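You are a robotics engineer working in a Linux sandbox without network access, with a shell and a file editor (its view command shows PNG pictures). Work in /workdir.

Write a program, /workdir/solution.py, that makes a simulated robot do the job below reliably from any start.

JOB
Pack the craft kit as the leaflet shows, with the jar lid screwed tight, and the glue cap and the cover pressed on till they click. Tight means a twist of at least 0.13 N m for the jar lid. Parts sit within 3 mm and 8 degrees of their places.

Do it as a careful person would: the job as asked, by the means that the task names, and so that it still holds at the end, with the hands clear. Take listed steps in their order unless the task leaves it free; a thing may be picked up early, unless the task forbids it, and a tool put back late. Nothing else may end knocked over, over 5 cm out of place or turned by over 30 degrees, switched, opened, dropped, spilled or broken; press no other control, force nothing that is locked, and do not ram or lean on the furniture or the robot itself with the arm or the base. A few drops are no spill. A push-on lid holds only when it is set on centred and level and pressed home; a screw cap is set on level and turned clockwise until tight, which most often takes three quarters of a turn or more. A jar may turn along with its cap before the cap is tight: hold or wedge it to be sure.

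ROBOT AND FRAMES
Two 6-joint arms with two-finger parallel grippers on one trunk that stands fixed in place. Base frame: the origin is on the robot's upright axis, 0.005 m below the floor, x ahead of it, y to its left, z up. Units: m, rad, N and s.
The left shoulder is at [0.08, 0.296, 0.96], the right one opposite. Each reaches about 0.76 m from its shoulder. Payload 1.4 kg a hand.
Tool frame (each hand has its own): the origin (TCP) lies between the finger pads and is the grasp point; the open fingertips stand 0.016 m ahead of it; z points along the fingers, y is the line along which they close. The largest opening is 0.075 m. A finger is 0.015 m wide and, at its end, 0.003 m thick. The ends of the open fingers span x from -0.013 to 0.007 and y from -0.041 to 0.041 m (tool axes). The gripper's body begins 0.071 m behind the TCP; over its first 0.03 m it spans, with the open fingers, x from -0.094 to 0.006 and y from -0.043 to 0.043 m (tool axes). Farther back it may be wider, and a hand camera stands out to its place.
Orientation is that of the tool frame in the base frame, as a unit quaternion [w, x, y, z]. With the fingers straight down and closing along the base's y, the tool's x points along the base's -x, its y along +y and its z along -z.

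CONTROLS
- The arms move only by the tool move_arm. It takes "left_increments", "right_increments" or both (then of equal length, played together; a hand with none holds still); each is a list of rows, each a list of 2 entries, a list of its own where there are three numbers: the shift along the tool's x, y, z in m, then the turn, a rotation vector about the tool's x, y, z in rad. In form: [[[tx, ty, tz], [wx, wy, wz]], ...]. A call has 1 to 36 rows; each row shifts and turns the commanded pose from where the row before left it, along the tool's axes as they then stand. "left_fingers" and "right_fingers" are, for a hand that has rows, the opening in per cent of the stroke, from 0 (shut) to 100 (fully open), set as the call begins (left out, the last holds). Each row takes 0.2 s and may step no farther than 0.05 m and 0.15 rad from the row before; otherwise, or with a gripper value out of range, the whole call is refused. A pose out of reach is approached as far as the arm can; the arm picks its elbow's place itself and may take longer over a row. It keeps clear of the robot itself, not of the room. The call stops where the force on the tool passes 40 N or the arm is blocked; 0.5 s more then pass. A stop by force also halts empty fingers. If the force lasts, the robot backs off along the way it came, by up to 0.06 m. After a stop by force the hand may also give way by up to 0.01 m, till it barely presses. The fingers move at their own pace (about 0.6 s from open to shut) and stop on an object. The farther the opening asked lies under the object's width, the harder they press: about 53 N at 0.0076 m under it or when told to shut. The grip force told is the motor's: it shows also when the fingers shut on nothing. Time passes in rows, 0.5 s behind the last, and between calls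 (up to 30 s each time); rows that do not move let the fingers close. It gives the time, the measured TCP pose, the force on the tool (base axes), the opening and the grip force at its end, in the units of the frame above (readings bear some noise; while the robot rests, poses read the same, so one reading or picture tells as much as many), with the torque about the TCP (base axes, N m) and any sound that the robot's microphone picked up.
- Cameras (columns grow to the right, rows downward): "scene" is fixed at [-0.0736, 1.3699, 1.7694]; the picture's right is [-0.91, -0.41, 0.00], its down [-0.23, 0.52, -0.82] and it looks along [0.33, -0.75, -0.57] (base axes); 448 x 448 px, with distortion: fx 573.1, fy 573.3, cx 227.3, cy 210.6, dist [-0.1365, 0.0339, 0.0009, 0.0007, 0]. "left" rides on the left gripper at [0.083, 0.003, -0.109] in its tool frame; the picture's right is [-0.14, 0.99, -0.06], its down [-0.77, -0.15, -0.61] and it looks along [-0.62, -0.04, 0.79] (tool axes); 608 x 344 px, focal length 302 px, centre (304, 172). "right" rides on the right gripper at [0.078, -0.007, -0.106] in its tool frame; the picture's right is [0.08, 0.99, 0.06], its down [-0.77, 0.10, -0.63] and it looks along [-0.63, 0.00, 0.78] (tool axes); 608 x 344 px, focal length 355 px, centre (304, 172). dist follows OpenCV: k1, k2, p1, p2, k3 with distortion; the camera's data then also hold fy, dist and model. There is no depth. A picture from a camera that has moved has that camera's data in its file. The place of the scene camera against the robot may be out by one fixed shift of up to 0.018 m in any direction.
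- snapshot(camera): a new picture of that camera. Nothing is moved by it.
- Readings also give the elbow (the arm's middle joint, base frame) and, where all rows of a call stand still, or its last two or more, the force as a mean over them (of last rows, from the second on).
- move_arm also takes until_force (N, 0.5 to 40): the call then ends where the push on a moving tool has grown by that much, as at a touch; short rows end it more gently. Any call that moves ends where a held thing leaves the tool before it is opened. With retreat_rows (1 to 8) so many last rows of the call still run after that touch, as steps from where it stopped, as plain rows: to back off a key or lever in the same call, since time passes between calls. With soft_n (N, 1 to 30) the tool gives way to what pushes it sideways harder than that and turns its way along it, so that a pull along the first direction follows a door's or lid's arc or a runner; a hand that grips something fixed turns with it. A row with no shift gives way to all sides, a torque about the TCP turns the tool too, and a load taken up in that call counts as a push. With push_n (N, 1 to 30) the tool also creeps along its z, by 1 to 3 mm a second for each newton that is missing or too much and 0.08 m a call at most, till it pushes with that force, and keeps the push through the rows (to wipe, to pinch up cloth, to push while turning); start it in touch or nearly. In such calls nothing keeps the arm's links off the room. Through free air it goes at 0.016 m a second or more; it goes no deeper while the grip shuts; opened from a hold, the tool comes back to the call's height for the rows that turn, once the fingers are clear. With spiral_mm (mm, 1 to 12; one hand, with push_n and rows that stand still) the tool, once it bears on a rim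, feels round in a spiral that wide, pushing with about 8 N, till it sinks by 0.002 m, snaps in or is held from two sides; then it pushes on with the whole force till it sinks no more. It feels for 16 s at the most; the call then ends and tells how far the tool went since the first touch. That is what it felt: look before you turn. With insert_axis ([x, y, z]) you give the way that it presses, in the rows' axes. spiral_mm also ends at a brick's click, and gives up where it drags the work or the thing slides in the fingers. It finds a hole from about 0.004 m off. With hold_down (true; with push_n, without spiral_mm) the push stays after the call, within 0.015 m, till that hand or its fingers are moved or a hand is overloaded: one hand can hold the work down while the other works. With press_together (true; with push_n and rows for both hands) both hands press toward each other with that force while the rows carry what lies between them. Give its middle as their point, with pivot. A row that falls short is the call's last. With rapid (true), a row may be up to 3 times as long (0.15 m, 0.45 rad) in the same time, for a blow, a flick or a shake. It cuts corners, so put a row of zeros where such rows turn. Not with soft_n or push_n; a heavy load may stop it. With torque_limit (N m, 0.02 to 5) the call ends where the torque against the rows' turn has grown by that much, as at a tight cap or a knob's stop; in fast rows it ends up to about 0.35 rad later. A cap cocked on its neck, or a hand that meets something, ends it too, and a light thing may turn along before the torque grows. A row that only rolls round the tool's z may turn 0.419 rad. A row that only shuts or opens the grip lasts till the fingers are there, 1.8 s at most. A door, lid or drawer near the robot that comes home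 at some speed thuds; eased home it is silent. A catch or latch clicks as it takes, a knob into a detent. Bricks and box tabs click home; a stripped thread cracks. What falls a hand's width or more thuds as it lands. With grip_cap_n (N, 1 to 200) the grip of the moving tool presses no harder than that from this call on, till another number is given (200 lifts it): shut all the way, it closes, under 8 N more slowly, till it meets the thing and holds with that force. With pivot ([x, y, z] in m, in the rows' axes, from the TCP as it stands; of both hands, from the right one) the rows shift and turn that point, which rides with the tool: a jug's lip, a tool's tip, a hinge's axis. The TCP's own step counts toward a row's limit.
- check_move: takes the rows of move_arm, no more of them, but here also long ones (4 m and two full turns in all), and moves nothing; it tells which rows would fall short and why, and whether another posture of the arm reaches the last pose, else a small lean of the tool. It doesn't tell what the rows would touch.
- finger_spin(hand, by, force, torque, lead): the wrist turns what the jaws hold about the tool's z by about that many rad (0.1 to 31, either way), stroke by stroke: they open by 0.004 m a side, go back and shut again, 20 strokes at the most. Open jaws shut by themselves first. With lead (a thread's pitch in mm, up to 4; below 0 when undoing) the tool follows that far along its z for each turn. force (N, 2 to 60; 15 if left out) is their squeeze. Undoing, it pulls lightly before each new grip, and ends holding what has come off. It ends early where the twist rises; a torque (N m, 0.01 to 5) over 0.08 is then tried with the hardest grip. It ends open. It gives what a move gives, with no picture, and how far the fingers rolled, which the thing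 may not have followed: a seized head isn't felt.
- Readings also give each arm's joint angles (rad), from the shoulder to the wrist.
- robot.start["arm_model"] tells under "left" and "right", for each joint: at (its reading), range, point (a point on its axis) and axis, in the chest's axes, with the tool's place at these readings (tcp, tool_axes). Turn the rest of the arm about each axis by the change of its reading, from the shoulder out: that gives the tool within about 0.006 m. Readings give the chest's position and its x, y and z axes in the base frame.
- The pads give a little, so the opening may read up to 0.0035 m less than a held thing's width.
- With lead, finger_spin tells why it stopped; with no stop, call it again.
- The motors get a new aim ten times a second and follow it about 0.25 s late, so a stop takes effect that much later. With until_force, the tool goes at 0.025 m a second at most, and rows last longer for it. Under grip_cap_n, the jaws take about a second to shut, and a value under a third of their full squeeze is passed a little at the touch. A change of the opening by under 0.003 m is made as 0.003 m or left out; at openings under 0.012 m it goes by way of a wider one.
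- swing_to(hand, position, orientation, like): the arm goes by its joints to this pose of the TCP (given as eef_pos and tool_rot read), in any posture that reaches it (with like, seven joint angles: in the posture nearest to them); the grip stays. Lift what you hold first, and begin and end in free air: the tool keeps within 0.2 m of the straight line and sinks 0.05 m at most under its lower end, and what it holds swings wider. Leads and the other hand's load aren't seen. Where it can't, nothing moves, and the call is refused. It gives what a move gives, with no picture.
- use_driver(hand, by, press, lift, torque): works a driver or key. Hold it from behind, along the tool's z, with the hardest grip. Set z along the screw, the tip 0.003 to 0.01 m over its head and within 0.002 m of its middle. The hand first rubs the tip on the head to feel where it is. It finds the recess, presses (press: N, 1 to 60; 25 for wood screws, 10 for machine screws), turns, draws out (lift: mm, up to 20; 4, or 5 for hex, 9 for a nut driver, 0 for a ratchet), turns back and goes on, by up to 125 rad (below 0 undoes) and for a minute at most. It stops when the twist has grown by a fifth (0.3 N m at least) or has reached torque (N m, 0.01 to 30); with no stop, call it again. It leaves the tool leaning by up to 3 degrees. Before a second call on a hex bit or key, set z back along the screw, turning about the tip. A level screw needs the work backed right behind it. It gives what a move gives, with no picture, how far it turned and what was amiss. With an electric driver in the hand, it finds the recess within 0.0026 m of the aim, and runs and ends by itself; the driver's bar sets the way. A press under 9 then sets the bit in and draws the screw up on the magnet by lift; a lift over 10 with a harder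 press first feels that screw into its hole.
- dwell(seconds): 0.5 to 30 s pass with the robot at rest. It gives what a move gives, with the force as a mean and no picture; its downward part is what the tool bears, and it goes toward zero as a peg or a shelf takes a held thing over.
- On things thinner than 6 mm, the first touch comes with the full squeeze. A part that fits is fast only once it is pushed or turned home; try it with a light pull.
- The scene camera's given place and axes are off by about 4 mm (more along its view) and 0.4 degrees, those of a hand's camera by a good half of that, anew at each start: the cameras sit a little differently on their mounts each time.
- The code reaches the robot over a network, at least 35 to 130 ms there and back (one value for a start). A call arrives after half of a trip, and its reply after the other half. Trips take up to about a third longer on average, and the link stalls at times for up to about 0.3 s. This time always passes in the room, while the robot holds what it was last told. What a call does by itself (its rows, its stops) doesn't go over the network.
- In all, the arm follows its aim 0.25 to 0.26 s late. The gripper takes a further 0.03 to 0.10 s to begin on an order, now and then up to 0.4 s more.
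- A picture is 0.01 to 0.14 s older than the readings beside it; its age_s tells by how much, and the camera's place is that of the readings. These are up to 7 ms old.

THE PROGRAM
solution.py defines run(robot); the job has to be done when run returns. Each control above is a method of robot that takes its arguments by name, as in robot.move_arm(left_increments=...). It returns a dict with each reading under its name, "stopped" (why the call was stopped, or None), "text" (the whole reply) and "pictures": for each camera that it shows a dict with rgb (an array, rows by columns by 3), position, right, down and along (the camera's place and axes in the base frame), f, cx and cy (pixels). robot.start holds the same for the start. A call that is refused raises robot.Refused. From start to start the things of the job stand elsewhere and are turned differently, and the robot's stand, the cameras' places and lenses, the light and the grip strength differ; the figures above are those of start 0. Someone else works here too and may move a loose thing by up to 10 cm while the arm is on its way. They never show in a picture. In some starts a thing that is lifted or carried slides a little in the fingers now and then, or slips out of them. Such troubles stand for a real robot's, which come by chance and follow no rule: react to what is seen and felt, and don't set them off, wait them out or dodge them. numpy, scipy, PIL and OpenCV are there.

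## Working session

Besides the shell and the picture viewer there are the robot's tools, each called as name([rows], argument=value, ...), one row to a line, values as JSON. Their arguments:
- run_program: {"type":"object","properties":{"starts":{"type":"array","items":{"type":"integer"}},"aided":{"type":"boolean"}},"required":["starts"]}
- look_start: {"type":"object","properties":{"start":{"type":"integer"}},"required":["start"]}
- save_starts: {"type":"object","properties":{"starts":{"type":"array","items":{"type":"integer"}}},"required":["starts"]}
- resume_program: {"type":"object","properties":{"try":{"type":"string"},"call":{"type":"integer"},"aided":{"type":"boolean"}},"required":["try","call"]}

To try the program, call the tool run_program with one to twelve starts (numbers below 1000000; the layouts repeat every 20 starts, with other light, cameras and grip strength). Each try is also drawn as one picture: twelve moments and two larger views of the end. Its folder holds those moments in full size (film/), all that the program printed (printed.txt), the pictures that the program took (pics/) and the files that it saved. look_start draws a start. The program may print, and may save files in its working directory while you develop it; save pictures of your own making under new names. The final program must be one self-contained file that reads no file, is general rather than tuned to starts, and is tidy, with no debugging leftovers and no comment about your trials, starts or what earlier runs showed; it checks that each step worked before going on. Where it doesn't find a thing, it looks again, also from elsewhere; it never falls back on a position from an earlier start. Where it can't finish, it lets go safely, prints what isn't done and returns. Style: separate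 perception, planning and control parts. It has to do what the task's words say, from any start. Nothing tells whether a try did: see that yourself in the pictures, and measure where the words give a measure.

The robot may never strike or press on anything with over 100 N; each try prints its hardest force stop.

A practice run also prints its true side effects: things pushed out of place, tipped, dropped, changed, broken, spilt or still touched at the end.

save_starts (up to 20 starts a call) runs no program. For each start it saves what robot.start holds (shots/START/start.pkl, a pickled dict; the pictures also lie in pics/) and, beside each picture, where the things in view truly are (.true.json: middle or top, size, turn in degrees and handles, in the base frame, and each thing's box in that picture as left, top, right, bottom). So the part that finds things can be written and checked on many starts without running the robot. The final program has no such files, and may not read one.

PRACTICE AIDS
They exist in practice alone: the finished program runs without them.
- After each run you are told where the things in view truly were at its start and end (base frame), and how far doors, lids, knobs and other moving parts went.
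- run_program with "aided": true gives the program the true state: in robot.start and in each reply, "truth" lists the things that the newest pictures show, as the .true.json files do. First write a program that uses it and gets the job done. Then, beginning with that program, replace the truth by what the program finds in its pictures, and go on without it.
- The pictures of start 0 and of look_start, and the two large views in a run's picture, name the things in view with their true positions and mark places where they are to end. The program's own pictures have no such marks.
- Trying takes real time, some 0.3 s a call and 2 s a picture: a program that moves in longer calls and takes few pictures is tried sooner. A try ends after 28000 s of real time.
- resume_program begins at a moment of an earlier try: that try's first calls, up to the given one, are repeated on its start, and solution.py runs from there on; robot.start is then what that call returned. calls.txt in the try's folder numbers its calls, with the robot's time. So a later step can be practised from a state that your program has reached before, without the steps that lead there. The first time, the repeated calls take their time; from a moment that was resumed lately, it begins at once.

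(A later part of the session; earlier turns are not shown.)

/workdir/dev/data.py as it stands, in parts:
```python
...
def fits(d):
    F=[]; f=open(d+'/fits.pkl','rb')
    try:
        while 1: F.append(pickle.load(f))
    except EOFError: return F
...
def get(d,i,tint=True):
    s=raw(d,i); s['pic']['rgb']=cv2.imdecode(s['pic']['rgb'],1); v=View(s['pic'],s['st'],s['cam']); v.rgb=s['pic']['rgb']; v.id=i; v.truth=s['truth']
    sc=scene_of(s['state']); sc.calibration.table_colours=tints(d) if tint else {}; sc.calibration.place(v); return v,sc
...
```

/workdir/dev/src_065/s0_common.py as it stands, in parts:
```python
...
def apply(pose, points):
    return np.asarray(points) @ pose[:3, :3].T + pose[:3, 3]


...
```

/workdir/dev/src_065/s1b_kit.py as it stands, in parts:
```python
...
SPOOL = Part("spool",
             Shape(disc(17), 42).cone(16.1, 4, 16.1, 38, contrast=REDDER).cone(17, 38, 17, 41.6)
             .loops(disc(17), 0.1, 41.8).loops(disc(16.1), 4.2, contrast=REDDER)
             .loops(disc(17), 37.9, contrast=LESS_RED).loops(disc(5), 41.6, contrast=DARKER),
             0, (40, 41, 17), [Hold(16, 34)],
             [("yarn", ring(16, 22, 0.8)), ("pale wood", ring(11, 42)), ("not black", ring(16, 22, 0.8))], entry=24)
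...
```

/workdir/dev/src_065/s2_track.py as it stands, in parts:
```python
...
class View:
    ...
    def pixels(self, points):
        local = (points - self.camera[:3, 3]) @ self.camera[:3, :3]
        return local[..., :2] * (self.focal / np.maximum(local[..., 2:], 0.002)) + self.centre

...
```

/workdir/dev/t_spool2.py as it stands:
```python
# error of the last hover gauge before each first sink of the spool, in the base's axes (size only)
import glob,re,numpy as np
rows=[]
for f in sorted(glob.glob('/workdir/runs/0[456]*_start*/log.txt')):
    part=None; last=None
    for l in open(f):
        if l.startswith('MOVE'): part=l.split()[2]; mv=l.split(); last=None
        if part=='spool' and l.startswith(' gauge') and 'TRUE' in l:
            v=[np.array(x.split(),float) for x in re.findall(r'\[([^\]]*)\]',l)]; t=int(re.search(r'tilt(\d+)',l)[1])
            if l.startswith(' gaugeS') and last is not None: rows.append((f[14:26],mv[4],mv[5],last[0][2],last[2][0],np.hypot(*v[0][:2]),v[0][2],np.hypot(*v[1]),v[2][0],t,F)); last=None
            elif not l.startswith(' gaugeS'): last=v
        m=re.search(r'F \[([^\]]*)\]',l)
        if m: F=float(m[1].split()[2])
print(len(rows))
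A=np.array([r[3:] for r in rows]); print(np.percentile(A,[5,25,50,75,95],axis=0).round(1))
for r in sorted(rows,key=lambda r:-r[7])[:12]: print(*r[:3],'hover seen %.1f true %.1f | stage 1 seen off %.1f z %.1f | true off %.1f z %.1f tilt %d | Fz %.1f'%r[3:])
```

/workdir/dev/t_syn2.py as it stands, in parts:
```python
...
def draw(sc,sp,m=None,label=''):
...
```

```bash
cd /workdir && cat dev/hooks.py && cat dev/x_tip.py && sed -n 517,541p src/s6_control.py && grep -n "def undone" -A8 src/s4_find.py && grep -n "def observe_grip" -B2 -A32 src/s4_find.py
```

```text
# dev only: logs to log.txt, keeps views (views.pkl) and planner states (state_CALL.pkl)
import pickle,time,traceback
np.set_printoptions(suppress=True,precision=1,linewidth=220)
_H=dict(n=0,pic=0,f=None,depth=0)
def LOG(*a):
    if _H['f'] is None: _H['f']=open('log.txt','w',buffering=1)
    print(*a,file=_H['f'])
def TW(a,b): return twist_between(a,b)*([1000]*3+[57.3]*3)
class _R:
    def __init__(s,r): s.r=r; s.start=r.start; s.Refused=r.Refused
    def __getattr__(s,name):
        def f(**kw):
            _H['n']+=1; r=getattr(s.r,name)(**kw)
            if name=='snapshot':
                _H['pic']+=1; _H['last']=r; LOG(f"  #{_H['n']} pic {_H['pic']}"); return r
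            h=kw.get('hand') or ('left' if 'left_increments' in kw else 'right')
            ex=' | '.join(l for l in r['text'].split('\n') if not l.startswith(('time','left_','right_','chest','left joints allow','right joints allow','head')))
            o={k:v for k,v in kw.items() if not k.endswith(('increments','axis','fingers'))}
            LOG(f"  {'!' if ex else ''}#{_H['n']} {name[:4]} {h[0]} n{len(kw.get(h+'_increments',[]))} t{r.get('time')}",np.array(r[h+'_eef_pos'])*1000,'F',np.array(r[h+'_wrist_force']),'Mz',r[h+'_moment'][2],'o',r[h+'_opening'],o or '',ex)
            return r
        return f
def _wrap(cls,name,after=None,before=None):
    g=getattr(cls,name)
    def f(s,*a,**k):
        if before: before(s,*a,**k)
        r=g(s,*a,**k)
        if after: after(s,r,*a,**k)
        return r
    setattr(cls,name,f)
def _look(s,v,h):
    v.id=_H['pic']; pic=dict(_H['last']['pictures'][h]); pic['rgb']=cv2.imencode('.png',pic['rgb'])[1]
    pickle.dump(dict(pic=pic,st={k:x for k,x in s.readings.items() if k not in('pictures','truth','text')},cam=h,truth=_H['last'].get('truth'),state=_state(_H['P'])),open(f'v{v.id:03d}.pkl','wb'))
_wrap(Arms,'look',_look)
def _f0(s,h,path,*a,**k): _H['f0']=(h,s.joints(h),path[-1].copy(),s.slack[h].copy(),_H['n'])
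def _f1(s,r,h,*a,**k): pickle.dump((*_H['f0'],s.slack[h].copy(),s.joints(h),s.push,s.load(h),k.get('rest',1)),open('follow.pkl','ab'))
_wrap(Arms,'follow',_f1,_f0)
ALL=[s for p in PARTS+[BASE] for s in p.stances]
_SH={id(p.shape):p.name for p in ALL[::-1]}
def _fit(s,r,*a,**k):
    sh=s.shape.members[0][0] if isinstance(s.shape,Group) else s.shape
    if _H['depth'] or not s.count or id(sh) not in _SH: return
    LOG(f"    fit {s.view.id} {_SH[id(sh)]} q{s.quality:.2f} c{getattr(s,'colours',1):.2f} sh{s.share:.2f} n{s.count}",TW(s.guess,s.pose))
    pickle.dump((s.view.id,_SH[id(sh)],inverse(s.view.camera)@s.pose,s.size),open('fits.pkl','ab'))
_wrap(Sighting,'__init__',_fit); _wrap(Fit,'__init__',lambda s,r,*a,**k:type(s) is Fit and _fit(s,r))
def _in(s,*a,**k): _H['depth']+=1
def _out(s,r,*a,**k):
    _H['depth']-=1
    if len(a)>1: LOG(' FIND',{p.name:(s.loose[p][:2,3]*1000).round().tolist() if p in s.loose else None for p in a[1]})
_wrap(Scene,'find_parts',_out,_in); _wrap(Scene,'find_base',_out,_in)
def _state(P):
    sc=P.scene; C=sc.calibration
    return dict(state=C.state.copy(),cov=C.covariance.copy(),mounts=C.mounts,tt=dict(C.table_colours),loose={p.name:x for p,x in sc.loose.items()},seated={p.name:x for p,x in sc.seated.items()},held=sc.held and sc.held.name,in_hand=sc.in_hand,fast=[p.name for p in sc.fast],foot=P.space.footprints,working=P.working)
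def _ex(s,m):
    pickle.dump(_state(s),open(f"state_{_H['n']}.pkl",'wb'))
    LOG(f"MOVE @{_H['n']} {m.part.name} {m.kind} {m.hand} lean{np.arccos(min(1,-m.grasp[2,2]))*57:.0f} w{m.hold and m.hold.width} cost{m.cost:.1f}",m.start[:2,3]*1000,m.goal[:2,3]*1000,f'cpu{time.process_time():.0f}')
_wrap(Packer,'execute',before=_ex)
_TN={STAMP:'stamp block',SPOOL:'yarn spool',ROLL:'sticker roll',BOTTLE:'glue bottle',JAR:'glitter jar',CAP:'bottle cap',LID:'jar lid',COVER:'kit cover',BASE:'kit base'}
def TRUE(part):
    T=_H['last'].get('truth') or []; b=[t for t in T if t['name']=='kit base']; ts=[t for t in T if t['name']==_TN.get(part,'chalk pastel')]
    if not b or not ts: return ''
    b=b[0]; R=rot(UP*np.radians(b['yaw'])); k=b['size'][0]/0.24
    d,t=min(((((np.array(t['centre'])-b['centre'])@R*1000-part.seat*k)[:2],t) for t in ts),key=lambda x:norm(x[0]))
    return f"TRUE {d} z{(np.array(t['foot_top_z'])-b['foot_top_z'][0])*1000-part.seat[2]*k} tilt{t['tilt']} yaw{t['yaw']-b['yaw']}"
_wrap(Packer,'gauge',lambda s,r,m,**a:LOG(' gauge'+'S'*len(a),TW(r[2],r[1]),TRUE(m.part)))
_wrap(Packer,'execute',lambda s,r,m:m.kind in('seat','screw','press') and LOG(' DONE',m.part.name,TRUE(m.part),*([round(s.screwed,1),LID in s.scene.fast]*(m.kind=='screw'))))
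_wrap(Scene,'observe_seated',lambda s,r,v,p,b:LOG(' seated' if r else ' DOUBT',p.name,r,TRUE(p)))
_wrap(Scene,'fingertips_over',lambda s,r,*a:LOG(f' gauge tips {r*1000:.1f}'))
_wrap(Fit,'departure',lambda s,r:LOG(f'    dep {r:.2f}'))
_si=Setback.__init__
def _sb(s,*a): LOG('SETBACK' if 'torque grew' not in a[0] else ' torque',*a); _si(s,*a)
Setback.__init__=_sb
def restore(P,st):
    N={p.name:p for p in ALL}; C=P.calibration; sc=P.scene
    C.state,C.covariance,C.mounts=st['state'].copy(),st['cov'].copy(),st['mounts']; sc.loose={N[n]:x for n,x in st['loose'].items()}; sc.seated={N[n]:(st['seated'][n] if isinstance(st['seated'],dict) else N[n].seat) for n in st['seated']}; sc.base_found=True
    C.table_colours={h:(t if t[0]>5 else (np.exp(t[2])-8)*np.exp([t[0],0,t[1]])/np.exp([t[0],0,t[1]]).mean()) for h,t in (st.get('tt') or dict.fromkeys(HANDS,np.array([0.07,-0.18,5.0]))).items()}
    sc.fast={N[n] for n in st.get('fast',['glue cap'])}; sc.held=N.get(st['held']); sc.in_hand=st['in_hand']; P.space.footprints=st['foot']; P.space.learn(); P.working=st['working']
def MAIN(P): P.pack()
def run(robot):
    _H.update(n=0,pic=0,f=None,depth=0); P=_H['P']=Packer(_R(robot))
    try: MAIN(P)
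    except Exception: LOG('CRASH',traceback.format_exc()); print(traceback.format_exc()[-400:])
    LOG('END',[p.name for p in P.scene.undone()],f'cpu{time.process_time():.0f}')
# practice only: lays parts over, so that there are fallen parts to look at and to right
def tip(P,part,upturn=False):
    sc=P.scene; lying=part.stances[1]; flip=upright(0,0,0,np.pi); leave=sc.leave; done=[]
    if upturn: mover,result=lying,part.stances[2]
    else: mover,result=part,lying
    def my_leave(p,pose):
        leave(p,pose)
        if p is mover and tilt_of(pose)>0.8: sc.loose[result]=sc.loose.pop(p.righted)@flip; done.append(1)
    sc.leave=my_leave; keep=part.holds; R=P.planner.rightings
    if upturn:
        lo=part.shape.laid_over; part.shape.laid_over=lambda size=1:lo(size) if size==1 else flip@lo(size)
    else: part.righted=lying; part.holds=[Hold(max(part.shape.height/2-9,2.5),keep[0].width,s*np.pi/2) for s in(-1,1)]
    try:
        for _ in range(5):
            if done or mover not in sc.loose: break
            m=P.planner.toward_upright(mover)
            if not m: break
            try: P.execute(m)
            except Setback as s: print(s)
    finally:
        del sc.leave; part.righted=None; part.holds=keep; part.shape.__dict__.pop('laid_over',None)
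    LOG('TIPPED',result.name,bool(done),result in sc.loose)
    return bool(done)
def MAIN(P):
    sc=P.scene; P.begin(); P.survey(); mode=open('/workdir/dev/tip.txt').read().split()
    for up in (False,True):
        for part in [STAMP,JAR,CAP,LID] if 'few' in mode else [STAMP,SPOOL,ROLL,BOTTLE,JAR,CAP,LID]:
            if up and (len(part.stances)<3 or 'up' not in mode): continue
            if tip(P,part,up) and 'look' in mode:
                st=sc.stance(part); place=sc.loose[st][:3,3] if st else sc.lost[part]
                for h,j in P.planner.lookouts_on(place): P.look_from(h,j)
        if 'look' in mode: [P.look_from(h,j) for h,j in P.planner.lookouts()]
    if 'pack' in mode:
        P.park(); pickle.dump(_state(P),open(f"state_{_H['n']}.pkl",'wb')); LOG('ALLTIPPED',_H['n'])
        for st in [s for s in sc.loose if s.righted]: sc.lose(st,sc.loose[st])
        P.begin=lambda:None; P.pack()
    def pack(self):
        """Works through the leaflet. When a part has used half of its steps up, the base is looked for anew."""
        self.begin()
        budget, doubted = dict.fromkeys(PARTS, MOST_STEPS), set()
        while (part := next(iter(self.scene.undone()), None)) and budget[part] > 0:
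            if budget[part] < MOST_STEPS / 2 and part not in doubted:
                doubted.add(part)
                self.scene.base_found = False
            try:
                budget[part] -= 1
                self.step(part)
            except Setback as setback:
                budget[part] -= setback.weight
                print(setback)
        self.park()


def run(robot):
    packer = Packer(robot)
    try:
        packer.pack()
    except Setback as setback:
        print(setback)
    undone = packer.scene.undone()
    print("Not done: " + ", ".join(part.name for part in undone) if undone else "The kit is packed.")
148:    def undone(self):
149-        return [part for part in PARTS if part not in (self.fast if part in FASTENED else self.seated)]
150-
151-    def unseat(self, part, pose):
152-        self.loose[part] = pose
153-        self.seated.pop(part, None)
154-
155-    def leave(self, part, pose):
156-        """Notes that the part is let go at this pose."""
294-        return Sighting(view, part or self.held, self.size, guess, leeway, (), search, axes, group)
295-
296:    def observe_grip(self, view, part, pose, grasp):
297-        """Measures how a part that hasn't been lifted yet sits in the shut fingers."""
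298-        self.loose.pop(part, None)
299-        self.held = part
300-        play = twist_between(inverse(grasp), inverse(view.tool) @ pose) * [1, 0, 1, 0, 1, 0]
301-        self.in_hand = nudged(inverse(grasp), play)
302-        sighting = self._sight_held(view, view.tool @ self.in_hand, FIRM_IN_HAND, 20)
303-        for _ in range(2):
304-            sighting = self._sight_held(view, sighting.pose, FIRM_IN_HAND, 0)
305-        if sighting.quality > self.SEEN:
306-            self.in_hand = inverse(view.tool) @ sighting.pose
307-
308-    def observe_held(self, view, sunk=False):
309-        """Follows the part, which may have slid in the fingers; returns whether it was seen there."""
310-        guess = view.tool @ self.in_hand
311-        turned, group = turned_like(self.held, guess, self.seat(self.held)), self.in_kit(self.held) if sunk else None
312-        sight = functools.partial(self._sight_held, view, group=group)
313-        best, slid = sight(turned, FIRM_IN_HAND, 0), sight(turned, SLID_IN_HAND, 14)
314-        if best.quality < max(0.7, slid.quality - 0.04) or slid.departure() > 1.5:
315-            pads = view.tool @ frame(PAD)
316-            slides = [shifted(pads @ frame(axes=turns(1, pitch)) @ inverse(pads) @ turned, -UP * drop)
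317-                      for drop in (0, 0.007, 0.014, 0.021)[:1 if sunk else 4] for pitch in (0, -0.18, 0.18, -0.4, 0.4)]
318-            slid = max((sight(pose, SLID_IN_HAND, 14) for pose in slides),
319-                       key=lambda s: s.support - 0.3 * norm(twist_between(turned, s.pose)[3:]))
320-            slid = sight(slid.pose, SLID_IN_HAND, 0)
321-            unturned = sight(frame(slid.pose[:3, 3], turned[:3, :3]), FIRM_IN_HAND, 0)
322-            off_colour = slid.colours < 0.2 * best.colours
323-            merits = [s.support + bonus - 10 * max(norm((s.pose @ inverse(turned) @ pads - pads)[:2, 3]) - 0.005, 0)
324-                      for s, bonus in ((best, 0.035), (unturned, 0.022), (slid, -0.08 * off_colour))]
325-            best = (best, unturned, slid)[np.argmax(merits)]
326-        if best.quality > self.SEEN:
327-            self.in_hand = inverse(view.tool) @ best.pose @ inverse(turned) @ guess
328-        return best.quality > self.SEEN
```

```bash
cd /workdir/dev && python t_spool2.py; sed -n 454,560p ../runs/067_start312/log.txt | grep -v "fit .* \(base\|chalk\)" | cut -c1-170 | awk 'NR<=200' | grep -v "^    fit.*spool q0\.[0-4]" | head -90
```

```text
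131
[[24.4 24.2  0.1 16.4  0.1 15.9  0.  -0.1]
 [25.4 24.9  0.4 17.8  0.5 17.6  0.   0.6]
 [25.8 25.6  0.6 19.1  0.9 18.6  0.   1. ]
 [26.5 26.3  0.7 20.2  1.1 20.1  0.   1.6]
 [27.2 27.4  1.2 21.8  1.5 21.6  1.   4.9]]
064_start286 left lean27 hover seen 25.1 true 24.2 | stage 1 seen off 3.3 z 23.0 | true off 4.2 z 22.2 tilt 1 | Fz 4.3
067_start312 right lean0 hover seen 23.9 true 26.1 | stage 1 seen off 1.6 z 20.7 | true off 3.7 z 22.1 tilt 2 | Fz 4.0
067_start318 right lean14 hover seen 26.4 true 26.4 | stage 1 seen off 1.2 z 22.7 | true off 2.5 z 22.4 tilt 0 | Fz 3.5
067_start319 left lean27 hover seen 25.8 true 24.6 | stage 1 seen off 0.4 z 22.1 | true off 2.2 z 20.6 tilt 2 | Fz 5.3
055_start236 right lean14 hover seen 25.6 true 25.2 | stage 1 seen off 0.4 z 20.2 | true off 1.6 z 20.2 tilt 0 | Fz 0.6
059_start259 left lean27 hover seen 25.7 true 25.6 | stage 1 seen off 1.2 z 15.7 | true off 1.6 z 14.6 tilt 1 | Fz 0.4
042_start173 right lean9 hover seen 25.1 true 26.2 | stage 1 seen off 0.9 z 19.4 | true off 1.5 z 20.2 tilt 1 | Fz 1.7
059_start252 right lean0 hover seen 25.3 true 26.1 | stage 1 seen off 0.8 z 18.3 | true off 1.5 z 19.1 tilt 0 | Fz 1.0
059_start260 left lean7 hover seen 26.3 true 25.9 | stage 1 seen off 0.6 z 18.7 | true off 1.5 z 17.9 tilt 0 | Fz 1.3
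040_start178 right lean7 hover seen 25.5 true 25.4 | stage 1 seen off 0.4 z 18.9 | true off 1.5 z 18.4 tilt 1 | Fz 0.0
040_start164 right lean14 hover seen 26.1 true 25.9 | stage 1 seen off 0.6 z 20.4 | true off 1.5 z 19.9 tilt 0 | Fz 1.0
058_start250 right lean0 hover seen 25.3 true 24.6 | stage 1 seen off 0.3 z 20.8 | true off 1.5 z 20.6 tilt 0 | Fz 1.6
MOVE @217 spool seat right lean0 w34 cost0.0 [ 313.7 -435.3] [ 399.8 -100.3] cpu58
  #218 move l n18 t321.1 [ 247.8  272.7 1043.6] F [ 1.3 -0.5 -0.2] Mz 0.04 o 0.0216  
  #219 move r n11 t323.9 [ 301.1 -435.4  818.3] F [-2.   1.8  1.4] Mz -0.01 o 0.0463  
  #220 pic 80
    fit 80 cover q0.89 c0.22 sh0.20 n82 [-2.4 -1.9 -1.1 -0.   0.  -0.3]
    fit 80 spool q0.68 c0.83 sh1.00 n164 [-1.1 -0.1 -1.4  0.  -0.   0. ]
  #221 move r n2 t325.0 [ 303.9 -434.5  811.9] F [-1.3  0.2  1.8] Mz -0.01 o 0.0463  
  #222 pic 81
    fit 81 cover q0.90 c0.22 sh0.18 n73 [ 0.6  1.8 -0.2 -0.   0.   0.2]
    fit 81 spool q0.70 c0.85 sh1.00 n163 [ 0.9  1.2 -0.4  0.   0.  -0. ]
  #223 move r n11 t328.0 [ 305.2 -431.8  781. ] F [-0.3  0.1  2.1] Mz 0.05 o 0.0463 {'until_force': 22} 
  #224 move r n3 t329.1 [ 303.7 -432.2  779. ] F [ 0.9 -0.4  0.4] Mz 0.03 o 0.0463 {'until_force': 22} 
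  #225 move r n3 t331.1 [ 304.3 -433.2  778.7] F [ 2.5 -0.9  0.8] Mz -0.03 o 0.0308 {'grip_cap_n': 25} 
  #226 pic 82
    fit 82 spool q0.70 c0.54 sh0.66 n108 [-0.1  0.2  0.1 -0.  -0.   0. ]
    fit 82 spool q0.71 c0.54 sh0.66 n108 [ 0.  0.  0. -0. -0.  0.]
    fit 82 spool q0.71 c0.54 sh0.66 n108 [-0.  0.  0. -0. -0.  0.]
  #227 move r n8 t333.4 [ 304.6 -432.4  804.3] F [ 0.1 -0.9 -1.5] Mz -0.02 o 0.0308  
  #228 pic 83
    fit 83 spool q0.68 c0.54 sh0.66 n108 [-0.  -0.1 -0.   0.   0.  -0. ]
    fit 83 spool q0.68 c0.54 sh0.66 n108 [-0.  -0.1 -0.   0.   0.  -0. ]
    fit 83 spool q0.68 c0.54 sh0.66 n108 [-0.  -0.1 -0.   0.   0.  -0. ]
    fit 83 spool q0.56 c0.56 sh0.67 n110 [ 5.3 -2.5 -5.9  1.2  2.4 -0. ]
    fit 83 spool q0.73 c0.55 sh0.65 n107 [ 2.6 -1.4  5.  -0.9 -1.8  0. ]
    fit 83 spool q0.73 c0.55 sh0.65 n107 [-0. -0.  0. -0. -0. -0.]
    fit 83 spool q0.56 c0.55 sh0.66 n108 [-1.   0.5  0.1 -0.2 -0.4  0. ]
  #229 move r n17 t338.0 [ 391.5 -107.   842.8] F [-3.4 -1.8  1.1] Mz 0.0 o 0.0308  
  #230 pic 84
    fit 84 spool q0.73 c0.50 sh0.66 n109 [-0.2  0.   0.2 -0.   0.   0. ]
    fit 84 spool q0.73 c0.50 sh0.66 n109 [-0.3  0.   0.2 -0.1  0.1  0. ]
    dep 0.24
 gauge [-0.2  0.  44.6  0.2 -0.3 -0. ] TRUE [ 1.7 -2.3] z[46.1 87.1] tilt2 yaw-81.0
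  #231 move r n7 t340.2 [ 391.5 -107.8  821.9] F [-0.4  0.4  1. ] Mz 0.08 o 0.0308 {'until_force': 22} 
  #232 move r n2 t341.1 [ 392.4 -106.1  823. ] F [-4.3 -1.9  0.3] Mz -0.02 o 0.0308 {'until_force': 22} 
  #233 move r n2 t342.1 [ 391.5 -106.8  822.6] F [-0.5 -0.8 -0.6] Mz -0.01 o 0.0308 {'until_force': 22} 
  #234 pic 85
    fit 85 spool q0.69 c0.47 sh0.67 n110 [ 0.2  0.  -0.2  0.  -0.  -0. ]
    fit 85 spool q0.69 c0.47 sh0.67 n110 [ 0.2  0.  -0.2  0.  -0.  -0. ]
    fit 85 spool q0.69 c0.47 sh0.67 n110 [ 0.2  0.  -0.2  0.  -0.  -0. ]
    fit 85 spool q0.50 c0.50 sh0.68 n110 [ 5.2  2.9 -6.2 -0.5  1.   0. ]
    fit 85 spool q0.69 c0.47 sh0.67 n110 [ 1.9  1.   5.4  0.7 -1.3 -0. ]
    fit 85 spool q0.67 c0.49 sh0.67 n112 [ 2.1  1.1 12.7  3.4 -6.5 -0. ]
    fit 85 spool q0.69 c0.47 sh0.67 n110 [ 0.  0.  0.  0. -0. -0.]
    fit 85 spool q0.69 c0.47 sh0.67 n110 [-0. -0. -0.  0. -0. -0.]
 gauge [-0.4 -0.3 23.9 -0.1  0.2  0. ] TRUE [ 1.7 -2.3] z[26.1 66.1] tilt2 yaw-81.0
  #235 move r n7 t344.8 [ 390.5 -106.4  818.6] F [ 0.  -0.2  4. ] Mz 0.0 o 0.0308  
  #236 pic 86
    fit 86 spool q0.69 c0.47 sh0.67 n110 [ 0. -0. -0.  0. -0. -0.]
    fit 86 spool q0.69 c0.47 sh0.67 n110 [ 0.1 -0.  -0.   0.  -0.1 -0. ]
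    fit 86 spool q0.69 c0.47 sh0.67 n110 [ 0.1 -0.  -0.   0.  -0.1 -0. ]
    fit 86 spool q0.69 c0.47 sh0.66 n109 [ 0.  0. -0. -0.  0.  0.]
    fit 86 spool q0.68 c0.47 sh0.67 n110 [-0. -0. -0.  0. -0. -0.]
 gaugeS [-1.4 -0.8 20.7 -0.1  0.1  0. ] TRUE [ 1.7 -3.3] z[22.1 63.1] tilt2 yaw-81.0
  #237 move r n12 t348.2 [ 379.9 -112.4  803.6] F [-3.1 -2.7 10. ] Mz -0.03 o 0.0308  
  #238 pic 87
 gaugeS [-18.7  -9.1   7.  -13.1  25.6  -0. ] TRUE [  8.3 -14. ] z[ 6.1 60.1] tilt47 yaw-79.0
  #239 move r n5 t350.1 [ 380.1 -111.3  803.8] F [ 1.6 -0.2  5.7] Mz 0.03 o 0.0308  
```

```bash
cd /workdir/dev && cat show.py; cat t_held.py | head -60; cat lg 2>/dev/null | head; cat ctx 2>/dev/null | head
```

```text
# show.py run pic... : pictures with the fits drawn in
from models import *
import sys
d=glob.glob(f'/workdir/runs/{sys.argv[1]}*')[0]; F=[]; f=open(d+'/fits.pkl','rb'); ALL=[s for p in PARTS+[BASE] for s in p.stances]; N={p.name:p for p in ALL}
try:
    while 1: F.append(pickle.load(f))
except EOFError: pass
ims=[]; ids=sys.argv[2:]; k=1.5 if len(ids) in(1,2,4) else 1
for i in map(int,ids):
    s=pickle.load(open(f'{d}/v{abs(i):03d}.pkl','rb')); s['pic']['rgb']=cv2.imdecode(s['pic']['rgb'],1); v=View(s['pic'],s['st'],s['cam'])
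    im=cv2.resize(s['pic']['rgb'][:,:,::-1],None,fx=k,fy=k,interpolation=cv2.INTER_CUBIC)
    for j,n,p,size in F:
        if j==i: draw(v,N[n].shape,size,v.camera@p,im,k,(0,0,255) if n=='base' else (255,0,0))
    im=im[::-1,::-1].copy(); cv2.putText(im,str(i),(4,16),0,.6,(0,0,255),2); ims.append(im)
c=len(ids) if len(ids)<3 else 2 if k>1 else 3
while len(ims)%c: ims.append(ims[0]*0)
cv2.imwrite('/workdir/v/a.png',np.vstack([np.hstack(ims[i:i+c]) for i in range(0,len(ims),c)]))
from data import *
import sys,re,time,multiprocessing as mp
np.set_printoptions(suppress=True,precision=1,linewidth=200)
def one(d):
    out=[];last=None;F={f[0]:f for f in fits(d) if f[1]=='base'}
    for l in open(d+'/log.txt'):
        m=re.search(r'fit (\d+) (.*?) q([\d.]+)',l)
        if m: last=int(m[1]) if m[2]!='base' else None
        m=re.search(r'gauge(S?) \[(.*?)\] TRUE \[(.*?)\] z\[(.*?)\] tilt(\d+)',l)
        if m and last in F:
            v,sc=get(d,last); p=sc.held
            before=sc.in_hand.copy(); t0=time.process_time(); ok=sc.observe_held(v,bool(m[1])); t0=time.process_time()-t0
            P=v.tool@sc.in_hand; B=v.camera@F[last][2]; T,t=true_in_base(v,p,inverse(B)@P)
            if T is None: continue
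            mid=UP*p.shape.height/2*sc.size
            out.append((d[-12:],last,p.name,m[1],int(m[5]),round(tilt_of(inverse(B)@P)*57.3,1),ok,(apply(inverse(B)@P,mid)-apply(T,mid))*1000,t0))
    return out
if __name__=='__main__':
    R=sum(mp.Pool(2).map(one,rundirs(*sys.argv[2:])),[]); pickle.dump(R,open(f'/tmp/held_{sys.argv[1]}.pkl','wb'))
    print(len(R),'cpu',np.mean([r[-1] for r in R]))
    for k in sorted({r[2].split()[-1] for r in R}):
        a=np.array([r[7] for r in R if r[2].endswith(k)]); print(k,len(a),'xy rms %.2f'%np.sqrt((a[:,:2]**2).sum(1).mean()),'z %.2f %.2f'%(a[:,2].mean(),a[:,2].std()))
    for r in R:
        if abs(r[4]-r[5])>3.5 or not r[6] or norm(r[7][:2])>2.5: print(*r[:-1])
#!/bin/bash
# lg RUN [from-pattern]: key lines of a run's log
sed -n "/${2:-.}/,\$p" /workdir/runs/$1*/log.txt | grep -E "${3:-MOVE|gauge|DONE|SETB|CRASH|END|FIND|!#}" | cut -c1-${W:-210}
#!/bin/bash
# ctx RUN_startN from,to [parts-regex to keep among fits]
sed -n "$2p" /workdir/runs/$1/log.txt | awk -v k="${3:-base}" '/^    fit/{if($0!~k)next; key=$2$3; if(key==last){n++; if(n>1)next}else n=0; last=key} / pic [0-9]+$/{next} /seated|dep /{next} 1' | sed -E 's/ +/ /g; s/stops so far: [0-9]+, the hardest at [0-9]+ N//; s/\{.until_force.: 22\}/uf/' | cut -c1-${W:-130}
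```

```bash
cd /workdir && sed -n 1,135p src/s4_find.py && sed -n 283,296p src/s4_find.py
```

```text
# Leeway for a part's pose, by where it is: standard deviations of three shifts (m) and three turns (rad).
ON_TABLE = [0.005, 0.005, 0.0012, 0.004, 0.004, 0.1]
ASKEW = [0.005, 0.005, 0.004, 0.08, 0.08, 0.1]
FIRM_IN_HAND = [0.003, 0.0005, 0.003, 0.0001, 0.003, 0.0001]
SLID_IN_HAND = [0.004, 0.0005, 0.004, 0.0001, 0.1, 0.0001]
COVER_SWAY = np.array([0, 0, 0, 0.01, 0, 0.015])
IN_SEAT = [0.001, 0.001, 0.003, 0.06, 0.06, 0.03]
LEVEL_IN_SEAT = [0.0008, 0.0008, 0.0002, 0.002, 0.002, 0.02]

WORK_AREA = np.array([[0.1, -0.7], [0.9, 0.7]])


def table_grid(area, step, z):
    x, y = np.meshgrid(*(np.arange(low, high, step) for low, high in area.T), indexing="ij")
    return np.stack([x, y, z + 0 * x], -1)


def around(place):
    return place[:2] + np.array([[-0.15], [0.15]])


def posed(points, places, yaws):
    """The points of a part, for each of many places and turns."""
    return places[:, None] + points @ turns(2, -yaws)


def facing(view, places):
    away = view.camera[:3, 3] - places
    return np.arctan2(away[:, 1], away[:, 0])


def colour_score(view, patches, size, places, yaws, mask):
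    """From 0 to 1 for each place: whether the patches that show have their colours."""
    score = np.ones(len(places))
    for colour, points in patches:
        pixels = view.pixels(posed(points * size, places, yaws))
        shows = view.within(pixels, mask)
        score *= ((view.likeness(colour, pixels) * shows).sum(1) + 0.06) / (shows.sum(1) + 0.1)
    return score


def best_of(scores, least, count):
    return np.argsort(-scores)[:(scores > least).sum()][:count]


def candidates(view, part, size, table, area, count):
    """The poses on the table at which colours and edges most suggest the part."""
    places = table_grid(area, 0.005 if part is COVER else 0.0025, table).reshape(-1, 3)
    pixels = view.pixels(places + UP * part.patches[0][1][0, 2] * size)
    busy = cv2.dilate((norm(view.edge_field) > 0.15).astype(np.uint8), np.ones((61, 61), np.uint8)) & view.free
    places = places[view.within(pixels, busy) & (norm(places - view.camera[:3, 3]) < 0.7)]
    yaws = facing(view, places)
    steps = np.arange(0, part.period or 0.01, 0.07 if part is COVER else 0.175)
    keep = best_of(colour_score(view, part.patches[:1], size, places, yaws, view.free), 0.4, 300000 // len(steps))
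    places, yaws = np.repeat(places[keep], len(steps), 0), np.tile(steps, len(keep)) if part.period else yaws[keep]
    score = np.ones(len(places))
    for k, patch in enumerate(part.patches[::-1], 1):
        score = score * colour_score(view, [patch], size, places, yaws, view.free)
        keep = best_of(score, 0.15, 40000 if k == len(part.patches) else None)
        places, yaws, score = places[keep], yaws[keep], score[keep]
    marks = part.shape.edges(np.array([0 if part.period else 250, 0, 350.0]))
    marks = marks[::len(marks) // 40 + 1]
    pixels, normals = view.edge_pixels(posed(marks[:, :3] * size, places, yaws), posed(marks[:, 3:6], 0 * places, yaws))
    score = np.sqrt(score) * (sample(view.edge_field, pixels) * doubled(normals)).sum(2).mean(1)
    poses = []
    while len(poses) < count and score.max(initial=0) > 0.05:
        best = score.argmax()
        poses.append(upright(*places[best], yaws[best]))
        score[norm(places - places[best]) < 0.006] = 0
    return poses


class Sighting(Fit):
    """A fit of a part, scored by its edges and its colours."""

    def __init__(self, view, part, size, guess, leeway=ON_TABLE, hidden_by=(), search=0, axes=np.eye(3), group=None):
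        leeway = np.r_[leeway[:5], leeway[5] if part.period else 1e-3]
        super().__init__(view, group or part.shape, size, guess, leeway, hidden_by, search, axes=axes)
        place, eye = self.pose[None, :3, 3], apply(inverse(self.pose), view.camera[:3, 3]) / size
        turn = rot(UP * (0 if part.period else facing(view, place)[0] - yaw_of(self.pose)))
        neighbours = Group(group.members[1:] if group else [])
        base_shows_through = group and part in (ROLL, JAR)
        patches = [(colour, points[neighbours.shows(points @ turn.T, eye)] @ (self.pose[:3, :3] @ turn).T)
                   for colour, points in part.patches[:1 if base_shows_through else None]]
        self.colours = colour_score(view, patches, size, place, np.zeros(1), self.mask)[0]
        self.score = self.quality * self.colours**0.3


def base_candidates(view, size, table, area=WORK_AREA):
    """Poses in this area at which the base would cover the most teal and the least of anything else."""
    cell = 0.005
    places = table_grid(WORK_AREA, cell, table + 0.012)
    pixels, inside = view.pixels(places), ((places[..., :2] >= area[0]) & (places[..., :2] <= area[1])).all(-1)
    evidence = ((2 * view.likeness("teal", pixels) - 1) * view.within(pixels, view.free)).astype(np.float32)
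    offsets, found = table_grid(np.array([[-30, -30], [30.5, 30.5]]) * cell, cell, 0) / size, []
    for yaw in np.arange(0, np.pi, 0.087):
        x, y, _ = np.moveaxis(offsets @ rot(UP * yaw), -1, 0)
        distance = outline_distance(x, y, *BASE.shape.outline)
        score = cv2.filter2D(evidence, -1, (distance < 0) * 1.0)
        score = np.where(inside, score - cv2.filter2D(np.maximum(evidence, 0), -1, (distance > 3) * 1.0), -np.inf)
        found.append((score.max() / (distance < 0).sum(), *places.reshape(-1, 3)[score.argmax(), :2], yaw))
    share, x, y, yaw = max(found)
    return share, [upright(x, y, table, yaw + flip) for flip in (0, np.pi)]


class Scene:
    """Where everything is believed to be."""

    SEEN = 0.42

    def __init__(self):
        self.calibration = Calibration()
        self.loose = {}
        self.seated = {}
        self.fast = set()
        self.lost = {}
        self.held, self.in_hand = None, None
        self.base_found = False

    @property
    def size(self):
        return self.calibration.size

    def seat(self, part, base=None):
        return (self.calibration.base if base is None else base) @ frame(self.place(part) * self.size)

    def place(self, part):
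        """Where the part sits in the base, or is to; cap and lid go where their bottle and jar were seen."""
        under = self.seated.get(CARRIER.get(part), part.seat)
        return self.seated.get(part, np.r_[under[:2], part.seat[2]])

    def in_kit(self, part):
        """The part's shape among what is seated. The base counts the edges of the seated parts as its own."""
        others = [other for other in (BASE, *self.seated) if other not in (part, COVER)]
        return Group([(part.shape, np.zeros(3), 1)] +
        self.base_found, seen = True, inverse(view.camera) @ fit.pose
        if not calibration.see_base(view, fit, gate=25):
            calibration.loosen_base(0.02, fit.pose)
            calibration.see_base(view, fit)
        return calibration.place(view).camera @ frame(seen[:3, 3] * self.size / fit.size, seen[:3, :3])

    def _sight_held(self, view, guess, leeway, search, group=None, part=None):
        closing = view.tool[:3, 1]
        ahead = unit(np.cross(closing, UP))
        axes = np.c_[ahead, closing, np.cross(ahead, closing)]
        leeway = leeway + COVER_SWAY * (self.held is COVER)
        return Sighting(view, part or self.held, self.size, guess, leeway, (), search, axes, group)

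    def observe_grip(self, view, part, pose, grasp):
```

```bash
cd /workdir/dev && cat data.py && cat models.py && (time python t_held.py base 059 064 066 067 2>&1 | tail -40)
```

```text
# views of aided runs with the true poses of the parts (through the base fit)
from models import *
TN={STAMP:'stamp block',SPOOL:'yarn spool',ROLL:'sticker roll',BOTTLE:'glue bottle',JAR:'glitter jar',CAP:'bottle cap',LID:'jar lid',COVER:'kit cover',BASE:'kit base'}
ALL=[s for p in PARTS+[BASE] for s in p.stances]; N={p.name:p for p in ALL}
def fits(d):
    F=[]; f=open(d+'/fits.pkl','rb')
    try:
        while 1: F.append(pickle.load(f))
    except EOFError: return F
def scene_of(st):
    sc=Scene(); C=sc.calibration
    C.state,C.covariance,C.mounts=st['state'].copy(),st['cov'].copy(),st['mounts']; sc.loose={N[n]:x for n,x in st['loose'].items()}; sc.seated={N[n]:x for n,x in st['seated'].items()}
    sc.base_found=True; sc.fast={N[n] for n in st['fast']}; sc.held=N.get(st['held']); sc.in_hand=st['in_hand']; return sc
def raw(d,i): return pickle.load(open(f'{d}/v{i:03d}.pkl','rb'))
@functools.cache
def tints(d):
    C=Calibration(); C.see_table([get(d,i,False)[0] for i in survey_ids(d)]); return C.table_colours
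def survey_ids(d):
    k=next(i for i in range(1,8) if raw(d,i)['st'][raw(d,i)['cam']+'_opening']<0.02); return range(k,k+16)
def get(d,i,tint=True):
    s=raw(d,i); s['pic']['rgb']=cv2.imdecode(s['pic']['rgb'],1); v=View(s['pic'],s['st'],s['cam']); v.rgb=s['pic']['rgb']; v.id=i; v.truth=s['truth']
    sc=scene_of(s['state']); sc.calibration.table_colours=tints(d) if tint else {}; sc.calibration.place(v); return v,sc
def true_in_base(v,part,near):
    b=[t for t in v.truth if t['name']=='kit base']; ts=[t for t in v.truth if t['name']==TN.get(part,'chalk pastel')]
    if not b or not ts: return None,None
    b=b[0]; B=upright(*b['centre'][:2],(b['foot_top_z'][0]+b['centre'][2]-b['size'][2]/2)/2,np.radians(b['yaw']))
    P=[(inverse(B)@upright(*t['centre'][:2],(t['centre'][2]+sum(t['foot_top_z']))/3-t['size'][2]/2,np.radians(t['yaw'])),t) for t in ts]
    return min(P,key=lambda p:norm((p[0]-near)[:3,3]))
def rundirs(*pats): return [d for p in pats for d in sorted(glob.glob(f'/workdir/runs/{p}*'))]
# parametric shapes for bundle fitting (dev only)
import glob
for f_ in sorted(glob.glob('/workdir/src/s*.py')): exec(compile(open(f_).read(),f_,'exec'))
import pickle,glob
def base_shape_g(g):
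    s=Shape((240,150,12.5),41,3.0).block((240,g['H'],g['rl']),0,g['zl']).block((g['dw'],g['dh'],g['rd']),g['zl'],g['zd'])
    rim=g['zd']-g['ch']
    for i in range(4):
        at=(g['s0']+i*g['sp'],g['sy']); s.pocket((g['sw'],g['sl'],0),g['zf'],rim,at).loops((g['kw'],g['kl'],0),g['zf'],at=at)
    s.pocket((g['qw'],g['qw'],0),g['zf'],rim,(g['qx'],g['qy']))
    for k in 'jb': s.pocket(disc(g[k+'r']),g['zf'],rim,(g[k+'x'],g[k+'y']))
    for k in 'ph':
        at=(g[k+'x'],g[k+'y']); r=g[k+'r']; s.cone(r,g['zd'],r,g[k+'z'],at).loops(disc(r),g['zd'],g[k+'z'],at=at)
    return s
GB=dict(H=150,rl=12.5,zl=4.5,dw=226.4,dh=136.2,rd=6.5,zd=17,zf=10,s0=-92,sp=33,sy=-26,sw=16.6,sl=67.6,kw=12.2,kl=56.4,ch=1.2,qx=45,qy=-40,qw=31.6,jx=-22,jy=40,jr=18.8,bx=-85,by=40,br=13.8,px=40,py=41,pr=3.8,pz=40,hx=84,hy=-1,hr=11.3,hz=28.2)
def finger_shape(g,o):
    s=Shape(2,2,0,0,1,1.0)
    for sy in(-1,1):
        s.lines(*[(x,sy*(o*500+y),z) for x,y,z in[(g['ax'],0,-10),(g['bx'],0,g['tz']),(g['cx'],0,g['tz']),(g['cx'],g['dy'],g['tz']),(g['cx'],g['ey'],-12)]])
    return s
GF=dict(ax=-26.8,bx=-6.6,cx=5.3,dy=2.7,ey=7.8,tz=16)
def draw(v,shape,size,pose,im=None,k=2,col=(0,0,255),mask=None):
    if im is None: im=cv2.resize(v.image[:,:,::-1],None,fx=k,fy=k,interpolation=cv2.INTER_CUBIC).clip(0,255).astype(np.uint8)
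    P=shape.edges(apply(inverse(pose),v.camera[:3,3])/size)[:,:3]; U=v.pixels(apply(pose,P*size))
    for u in U[v.within(U,v.free if mask is None else mask)]: cv2.circle(im,tuple(np.round(((u+.5)*k-.5)*16).astype(int)),10,col,-1,cv2.LINE_AA,4)
    return im
def load(f,tags=None):
    """calibrated views with truth poses mapped into the believed frame"""
    S=pickle.load(open(f,'rb')); C=Calibration(); C.state,C.mounts=pickle.load(open('/workdir/dev/calib.pkl','rb'))[f]; V=[]
    t=[t for s in S for t in s['truth'] if t['name']=='kit base'][0]; G=C.base@inverse(upright(*t['centre'][:2],t['foot_top_z'][0],np.radians(t['yaw'])))
    for s in S:
        if s['cam']=='scene' or (tags and s['tag'] not in tags): continue
        v=C.place(View(s['pic'],s['st'],s['cam'])); v.tag=s['tag']
        v.truth=[(t['name'],G@upright(*t['centre'][:2],t['foot_top_z'][0],np.radians(t.get('yaw') or 0))) for t in s['truth']]
        for n,p in v.truth: p[2,3]=C.table
        V.append(v)
    return C,V
TN={'stamp block':STAMP,'yarn spool':SPOOL,'sticker roll':ROLL,'glue bottle':BOTTLE,'glitter jar':JAR,'bottle cap':CAP,'jar lid':LID,'kit cover':COVER,'kit base':BASE,'chalk pastel':CHALKS[0]}
2358 cpu 0.09850935564546226
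bottle 173 xy rms 0.80 z 0.32 0.41
cap 180 xy rms 0.90 z -0.34 0.78
chalk 870 xy rms 0.88 z -0.27 0.55
cover 136 xy rms 1.06 z 0.38 0.48
jar 163 xy rms 0.95 z 0.35 0.50
lid 194 xy rms 10.40 z 0.04 0.58
roll 180 xy rms 5.29 z -0.08 0.39
spool 251 xy rms 1.05 z 0.14 0.70
stamp 211 xy rms 1.00 z -0.07 0.56
059_start254 124 yellow chalk  5 0.2 True [-0.  -0.5 -0.1]
059_start254 125 yellow chalk  5 0.1 True [ 0.5 -0.7  0.1]
059_start254 126 yellow chalk  5 0.2 True [ 1.1 -0.8  0.1]
059_start254 180 sticker roll S 0 0.4 True [49.4 49.7 -2.1]
059_start258 86 pink chalk  2 0.3 True [-0.6  3.  -4.1]
059_start261 103 yellow chalk  5 0.4 True [-1.3 -0.4 -0.8]
059_start261 104 yellow chalk  5 0.1 True [-0.9 -0.4 -0.5]
064_start275 129 jar lid S 0 0.6 True [144.3   1.   -1.2]
064_start277 55 pink chalk S 1 0.7 True [-0.4  6.1 -1.1]
064_start279 121 jar lid  0 3.2 True [-2.3 -1.1  2.1]
066_start297 80 spool S 1 13.5 True [-5.1  1.4 -1.8]
066_start301 105 spool  2 0.4 True [-1.5 -2.  -1.4]
066_start306 76 stamp  2 0.2 True [-2.5 -0.3  0.8]
066_start306 77 stamp S 2 0.2 True [-3.1 -0.4  0.8]
066_start308 58 grey chalk S 0 2.4 True [0.1 4.4 3.9]
067_start312 87 spool S 47 3.4 False [-0.7  0.8 -7.4]
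067_start317 86 pink chalk S 6 5.1 True [-0.6 -3.5  0.9]
067_start317 92 pink chalk S 1 0.5 True [ 0.7 -2.6  1. ]
067_start317 136 spool S 1 11.9 True [-4.9 -1.  -1.3]
067_start317 172 glue cap  0 0.5 True [-2.1 -1.5 -3. ]
real	2m25.689s
user	4m7.691s
sys	0m2.673s
```

```bash
cd /workdir/dev && cat > t_spool3.py <<'EOF'
from data import *
import sys
np.set_printoptions(suppress=True,precision=2,linewidth=200)
d='/workdir/runs/067_start312'
ims=[]
for i in (82,83):
    v,sc=get(d,i)
    F=[f for f in fits(d) if f[0]==i and f[1]=='spool']
    picks=[None,F[0]]+([F[5]] if i==83 else [F[-1]])
    row=[]
    for f in picks:
        k=4; im=cv2.resize(v.rgb[:,:,::-1],None,fx=k,fy=k,interpolation=cv2.INTER_CUBIC)
        if f: draw(v,SPOOL.shape,f[3],v.camera@f[2],im,k,(255,0,0))
        c=(v.pixels(apply(v.camera@F[0][2],np.array([[0,0,0.02]])))[0]*k).astype(int)
        row.append(im[max(c[1]-330,0):c[1]+330,c[0]-280:c[0]+280][::-1,::-1])
    ims.append(np.hstack(row)); print(sc.size)
cv2.imwrite('/workdir/v/spool_312.png',np.vstack(ims))
EOF
python t_spool3.py; sed -n 1,195p ../src/s2_track.py | sed -n 85,195p
```

```text
0.0009322196142342046
0.0009322196142342046
        xx, xy, yy = (np.einsum("ijc,ijc->ij", a, b) for a, b in ((gx, gx), (gx, gy), (gy, gy)))
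        return cv2.GaussianBlur(np.dstack([xx - yy, 2 * xy]) * (self.free / (xx + yy + 16))[..., None], (0, 0), 1.5)

    def tones(self):
        """The pixels' tones against the table as it shows in this picture."""
        colours = self.image[self.free > 0][::7]
        table = colours[(np.abs(tones_of(colours / self.table_colour)) < [0.1, 0.16, 0.35]).all(1)]
        return tones_of(self.image / np.median(np.vstack([table, [self.table_colour] * 300]), 0).astype(np.float32))

    def likeness(self, colour, pixels):
        """From 0 to 1: how well the pixels match a colour of the palette, or with "not", fail to."""
        middle, spread = PALETTE[colour.removeprefix("not ")]
        distance = np.square((sample(self.tones, pixels) - middle) / spread).sum(-1)
        return 1 - 1 / (1 + (distance / 4) ** 3) if colour.startswith("not ") else 1 / (1 + (distance / 7) ** 3)


def tones_of(colours):
    """Red over green, blue over green and brightness, on a soft log scale; the table's colour counts as (1, 1, 1)."""
    red, green, blue = np.moveaxis(np.log(colours + 0.4), -1, 0)
    return np.stack([red - green, blue - green, np.log((colours.mean(-1) + 0.4) / 1.4)], -1)


def sample(image, pixels):
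    """Bilinear samples at an array of pixels."""
    count = pixels.size // 2
    grid = np.zeros((count // 256 + 1, 256, 2), np.float32)
    grid.reshape(-1, 2)[:count] = pixels.reshape(-1, 2)
    values = cv2.remap(image, grid, None, cv2.INTER_LINEAR, borderMode=cv2.BORDER_REPLICATE)
    return values.reshape(-1, *image.shape[2:])[:count].reshape(pixels.shape[:-1] + image.shape[2:])


def doubled(normals):
    return np.stack([normals[..., 0] ** 2 - normals[..., 1] ** 2, 2 * normals[..., 0] * normals[..., 1]], -1)


class Fit:
    """Fits a shape's edges to a picture, starting from a guess.

    leeway holds the standard deviations of the guess: three shifts and three turns along the given axes.
    """

    def __init__(self, view, shape, size, guess, leeway, hidden_by=(), search=0, spread=3, axes=np.eye(3)):
        self.view, self.shape, self.size, self.guess = view, shape, size, guess
        self.stiffness = np.kron(np.eye(2), axes) @ np.diag(1 / np.square(leeway)) @ np.kron(np.eye(2), axes.T)
        self.mask = view.mask_without(hidden_by)
        self.pose, self.quality, self.count, self.share = guess, 0.0, 0, 0.0
        self.covariance = np.linalg.inv(self.stiffness)
        for start in [guess] + (self._seeds(search) if search else []):
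            self._refine(start, spread)

    @property
    def support(self):
        """The quality, marked down where it rests on few edges."""
        return self.quality * self.count / (self.count + 15)

    def departure(self):
        """By how many pixels the edges found lie off those of the guess."""
        rows = self._rows(self.pose, self._edges(self.pose)[0])[2]
        return np.sqrt(np.mean(np.square(rows @ twist_between(self.pose, self.guess))))

    def _edges(self, pose):
        marks = self.shape.edges(apply(inverse(pose), self.view.camera[:3, 3]) / self.size)
        keep = self.view.within(self.view.pixels(apply(pose, marks[:, :3] * self.size)), self.mask)
        return marks[keep], keep.sum() / max(len(keep), 1)

    def _rows(self, pose, marks):
        """Pixels and normals of the edges, and how a twist of the shape moves them along the normals."""
        view, points = self.view, apply(pose, marks[:, :3] * self.size)
        pixels, normals = view.edge_pixels(points, marks[:, 3:6] @ pose[:3, :3].T)
        depth = (points - view.camera[:3, 3]) @ view.camera[:3, 2:3]
        push = np.c_[normals * view.focal, -(normals * (pixels - view.centre)).sum(1)] / depth @ view.camera[:3, :3].T
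        return pixels, normals, np.c_[push, np.cross(points - pose[:3, 3], push)]

    def _seeds(self, search):
        """Poses near the guess at which the edges, slid over the picture, match best."""
        marks, found = self._edges(self.guess)[0], []
        if len(marks) < 12:
            return []
        marks = marks[::len(marks) // 200 + 1]
        steps = np.arange(-search, search + 1, 2.0)
        slides = np.stack(np.meshgrid(steps, steps), -1).reshape(-1, 2)
        turn_step = 4 / max(np.abs(self._rows(self.guess, marks)[2][:, 5]).max(), 1e-6)
        turn_count = min(int(2 / np.sqrt(self.stiffness[5, 5]) / turn_step), 4)
        for k in range(-turn_count, turn_count + 1):
            pose = nudged(self.guess, np.r_[0, 0, 0, UP * k * turn_step])
            pixels, normals, rows = self._rows(pose, marks)
            score = np.einsum("spk,pk->s", sample(self.view.edge_field, pixels + slides[:, None]), doubled(normals))
            grid = score.reshape(len(steps), -1)
            solver = np.linalg.solve(rows.T @ rows + 4 * self.stiffness, rows.T)
            found += [(score[i], pose, solver @ (normals @ slides[i]))
                      for i in np.flatnonzero((grid == cv2.dilate(grid, np.ones((3, 3)))) & (grid > 0.6 * grid.max()))]
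        return [nudged(pose, twist) for _, pose, twist in sorted(found, key=lambda f: -f[0])[:3]]

    def _refine(self, pose, spread):
        for spreads in ((spread, spread, 2, 2), (1.5, 1.2, 1, 1, 1)):
            marks, share = self._edges(pose)
            if len(marks) < 12:
                return
            for s in spreads:
                pixels, normals, rows = self._rows(pose, marks)
                offsets, weights = self.view.nearest_edges(pixels, normals, marks[:, 6:], s)
                weighted = rows.T * weights / (s * s * (0.5 + len(marks) / 200))
                covariance = np.linalg.inv(weighted @ rows + self.stiffness)
                pull = weighted @ offsets + self.stiffness @ twist_between(pose, self.guess)
                pose = nudged(pose, covariance @ pull)
        if weights.sum() / (len(marks) + 15) > self.support:
            self.pose, self.quality, self.count, self.share = pose, weights.mean(), len(marks), share
            self.covariance = covariance
```

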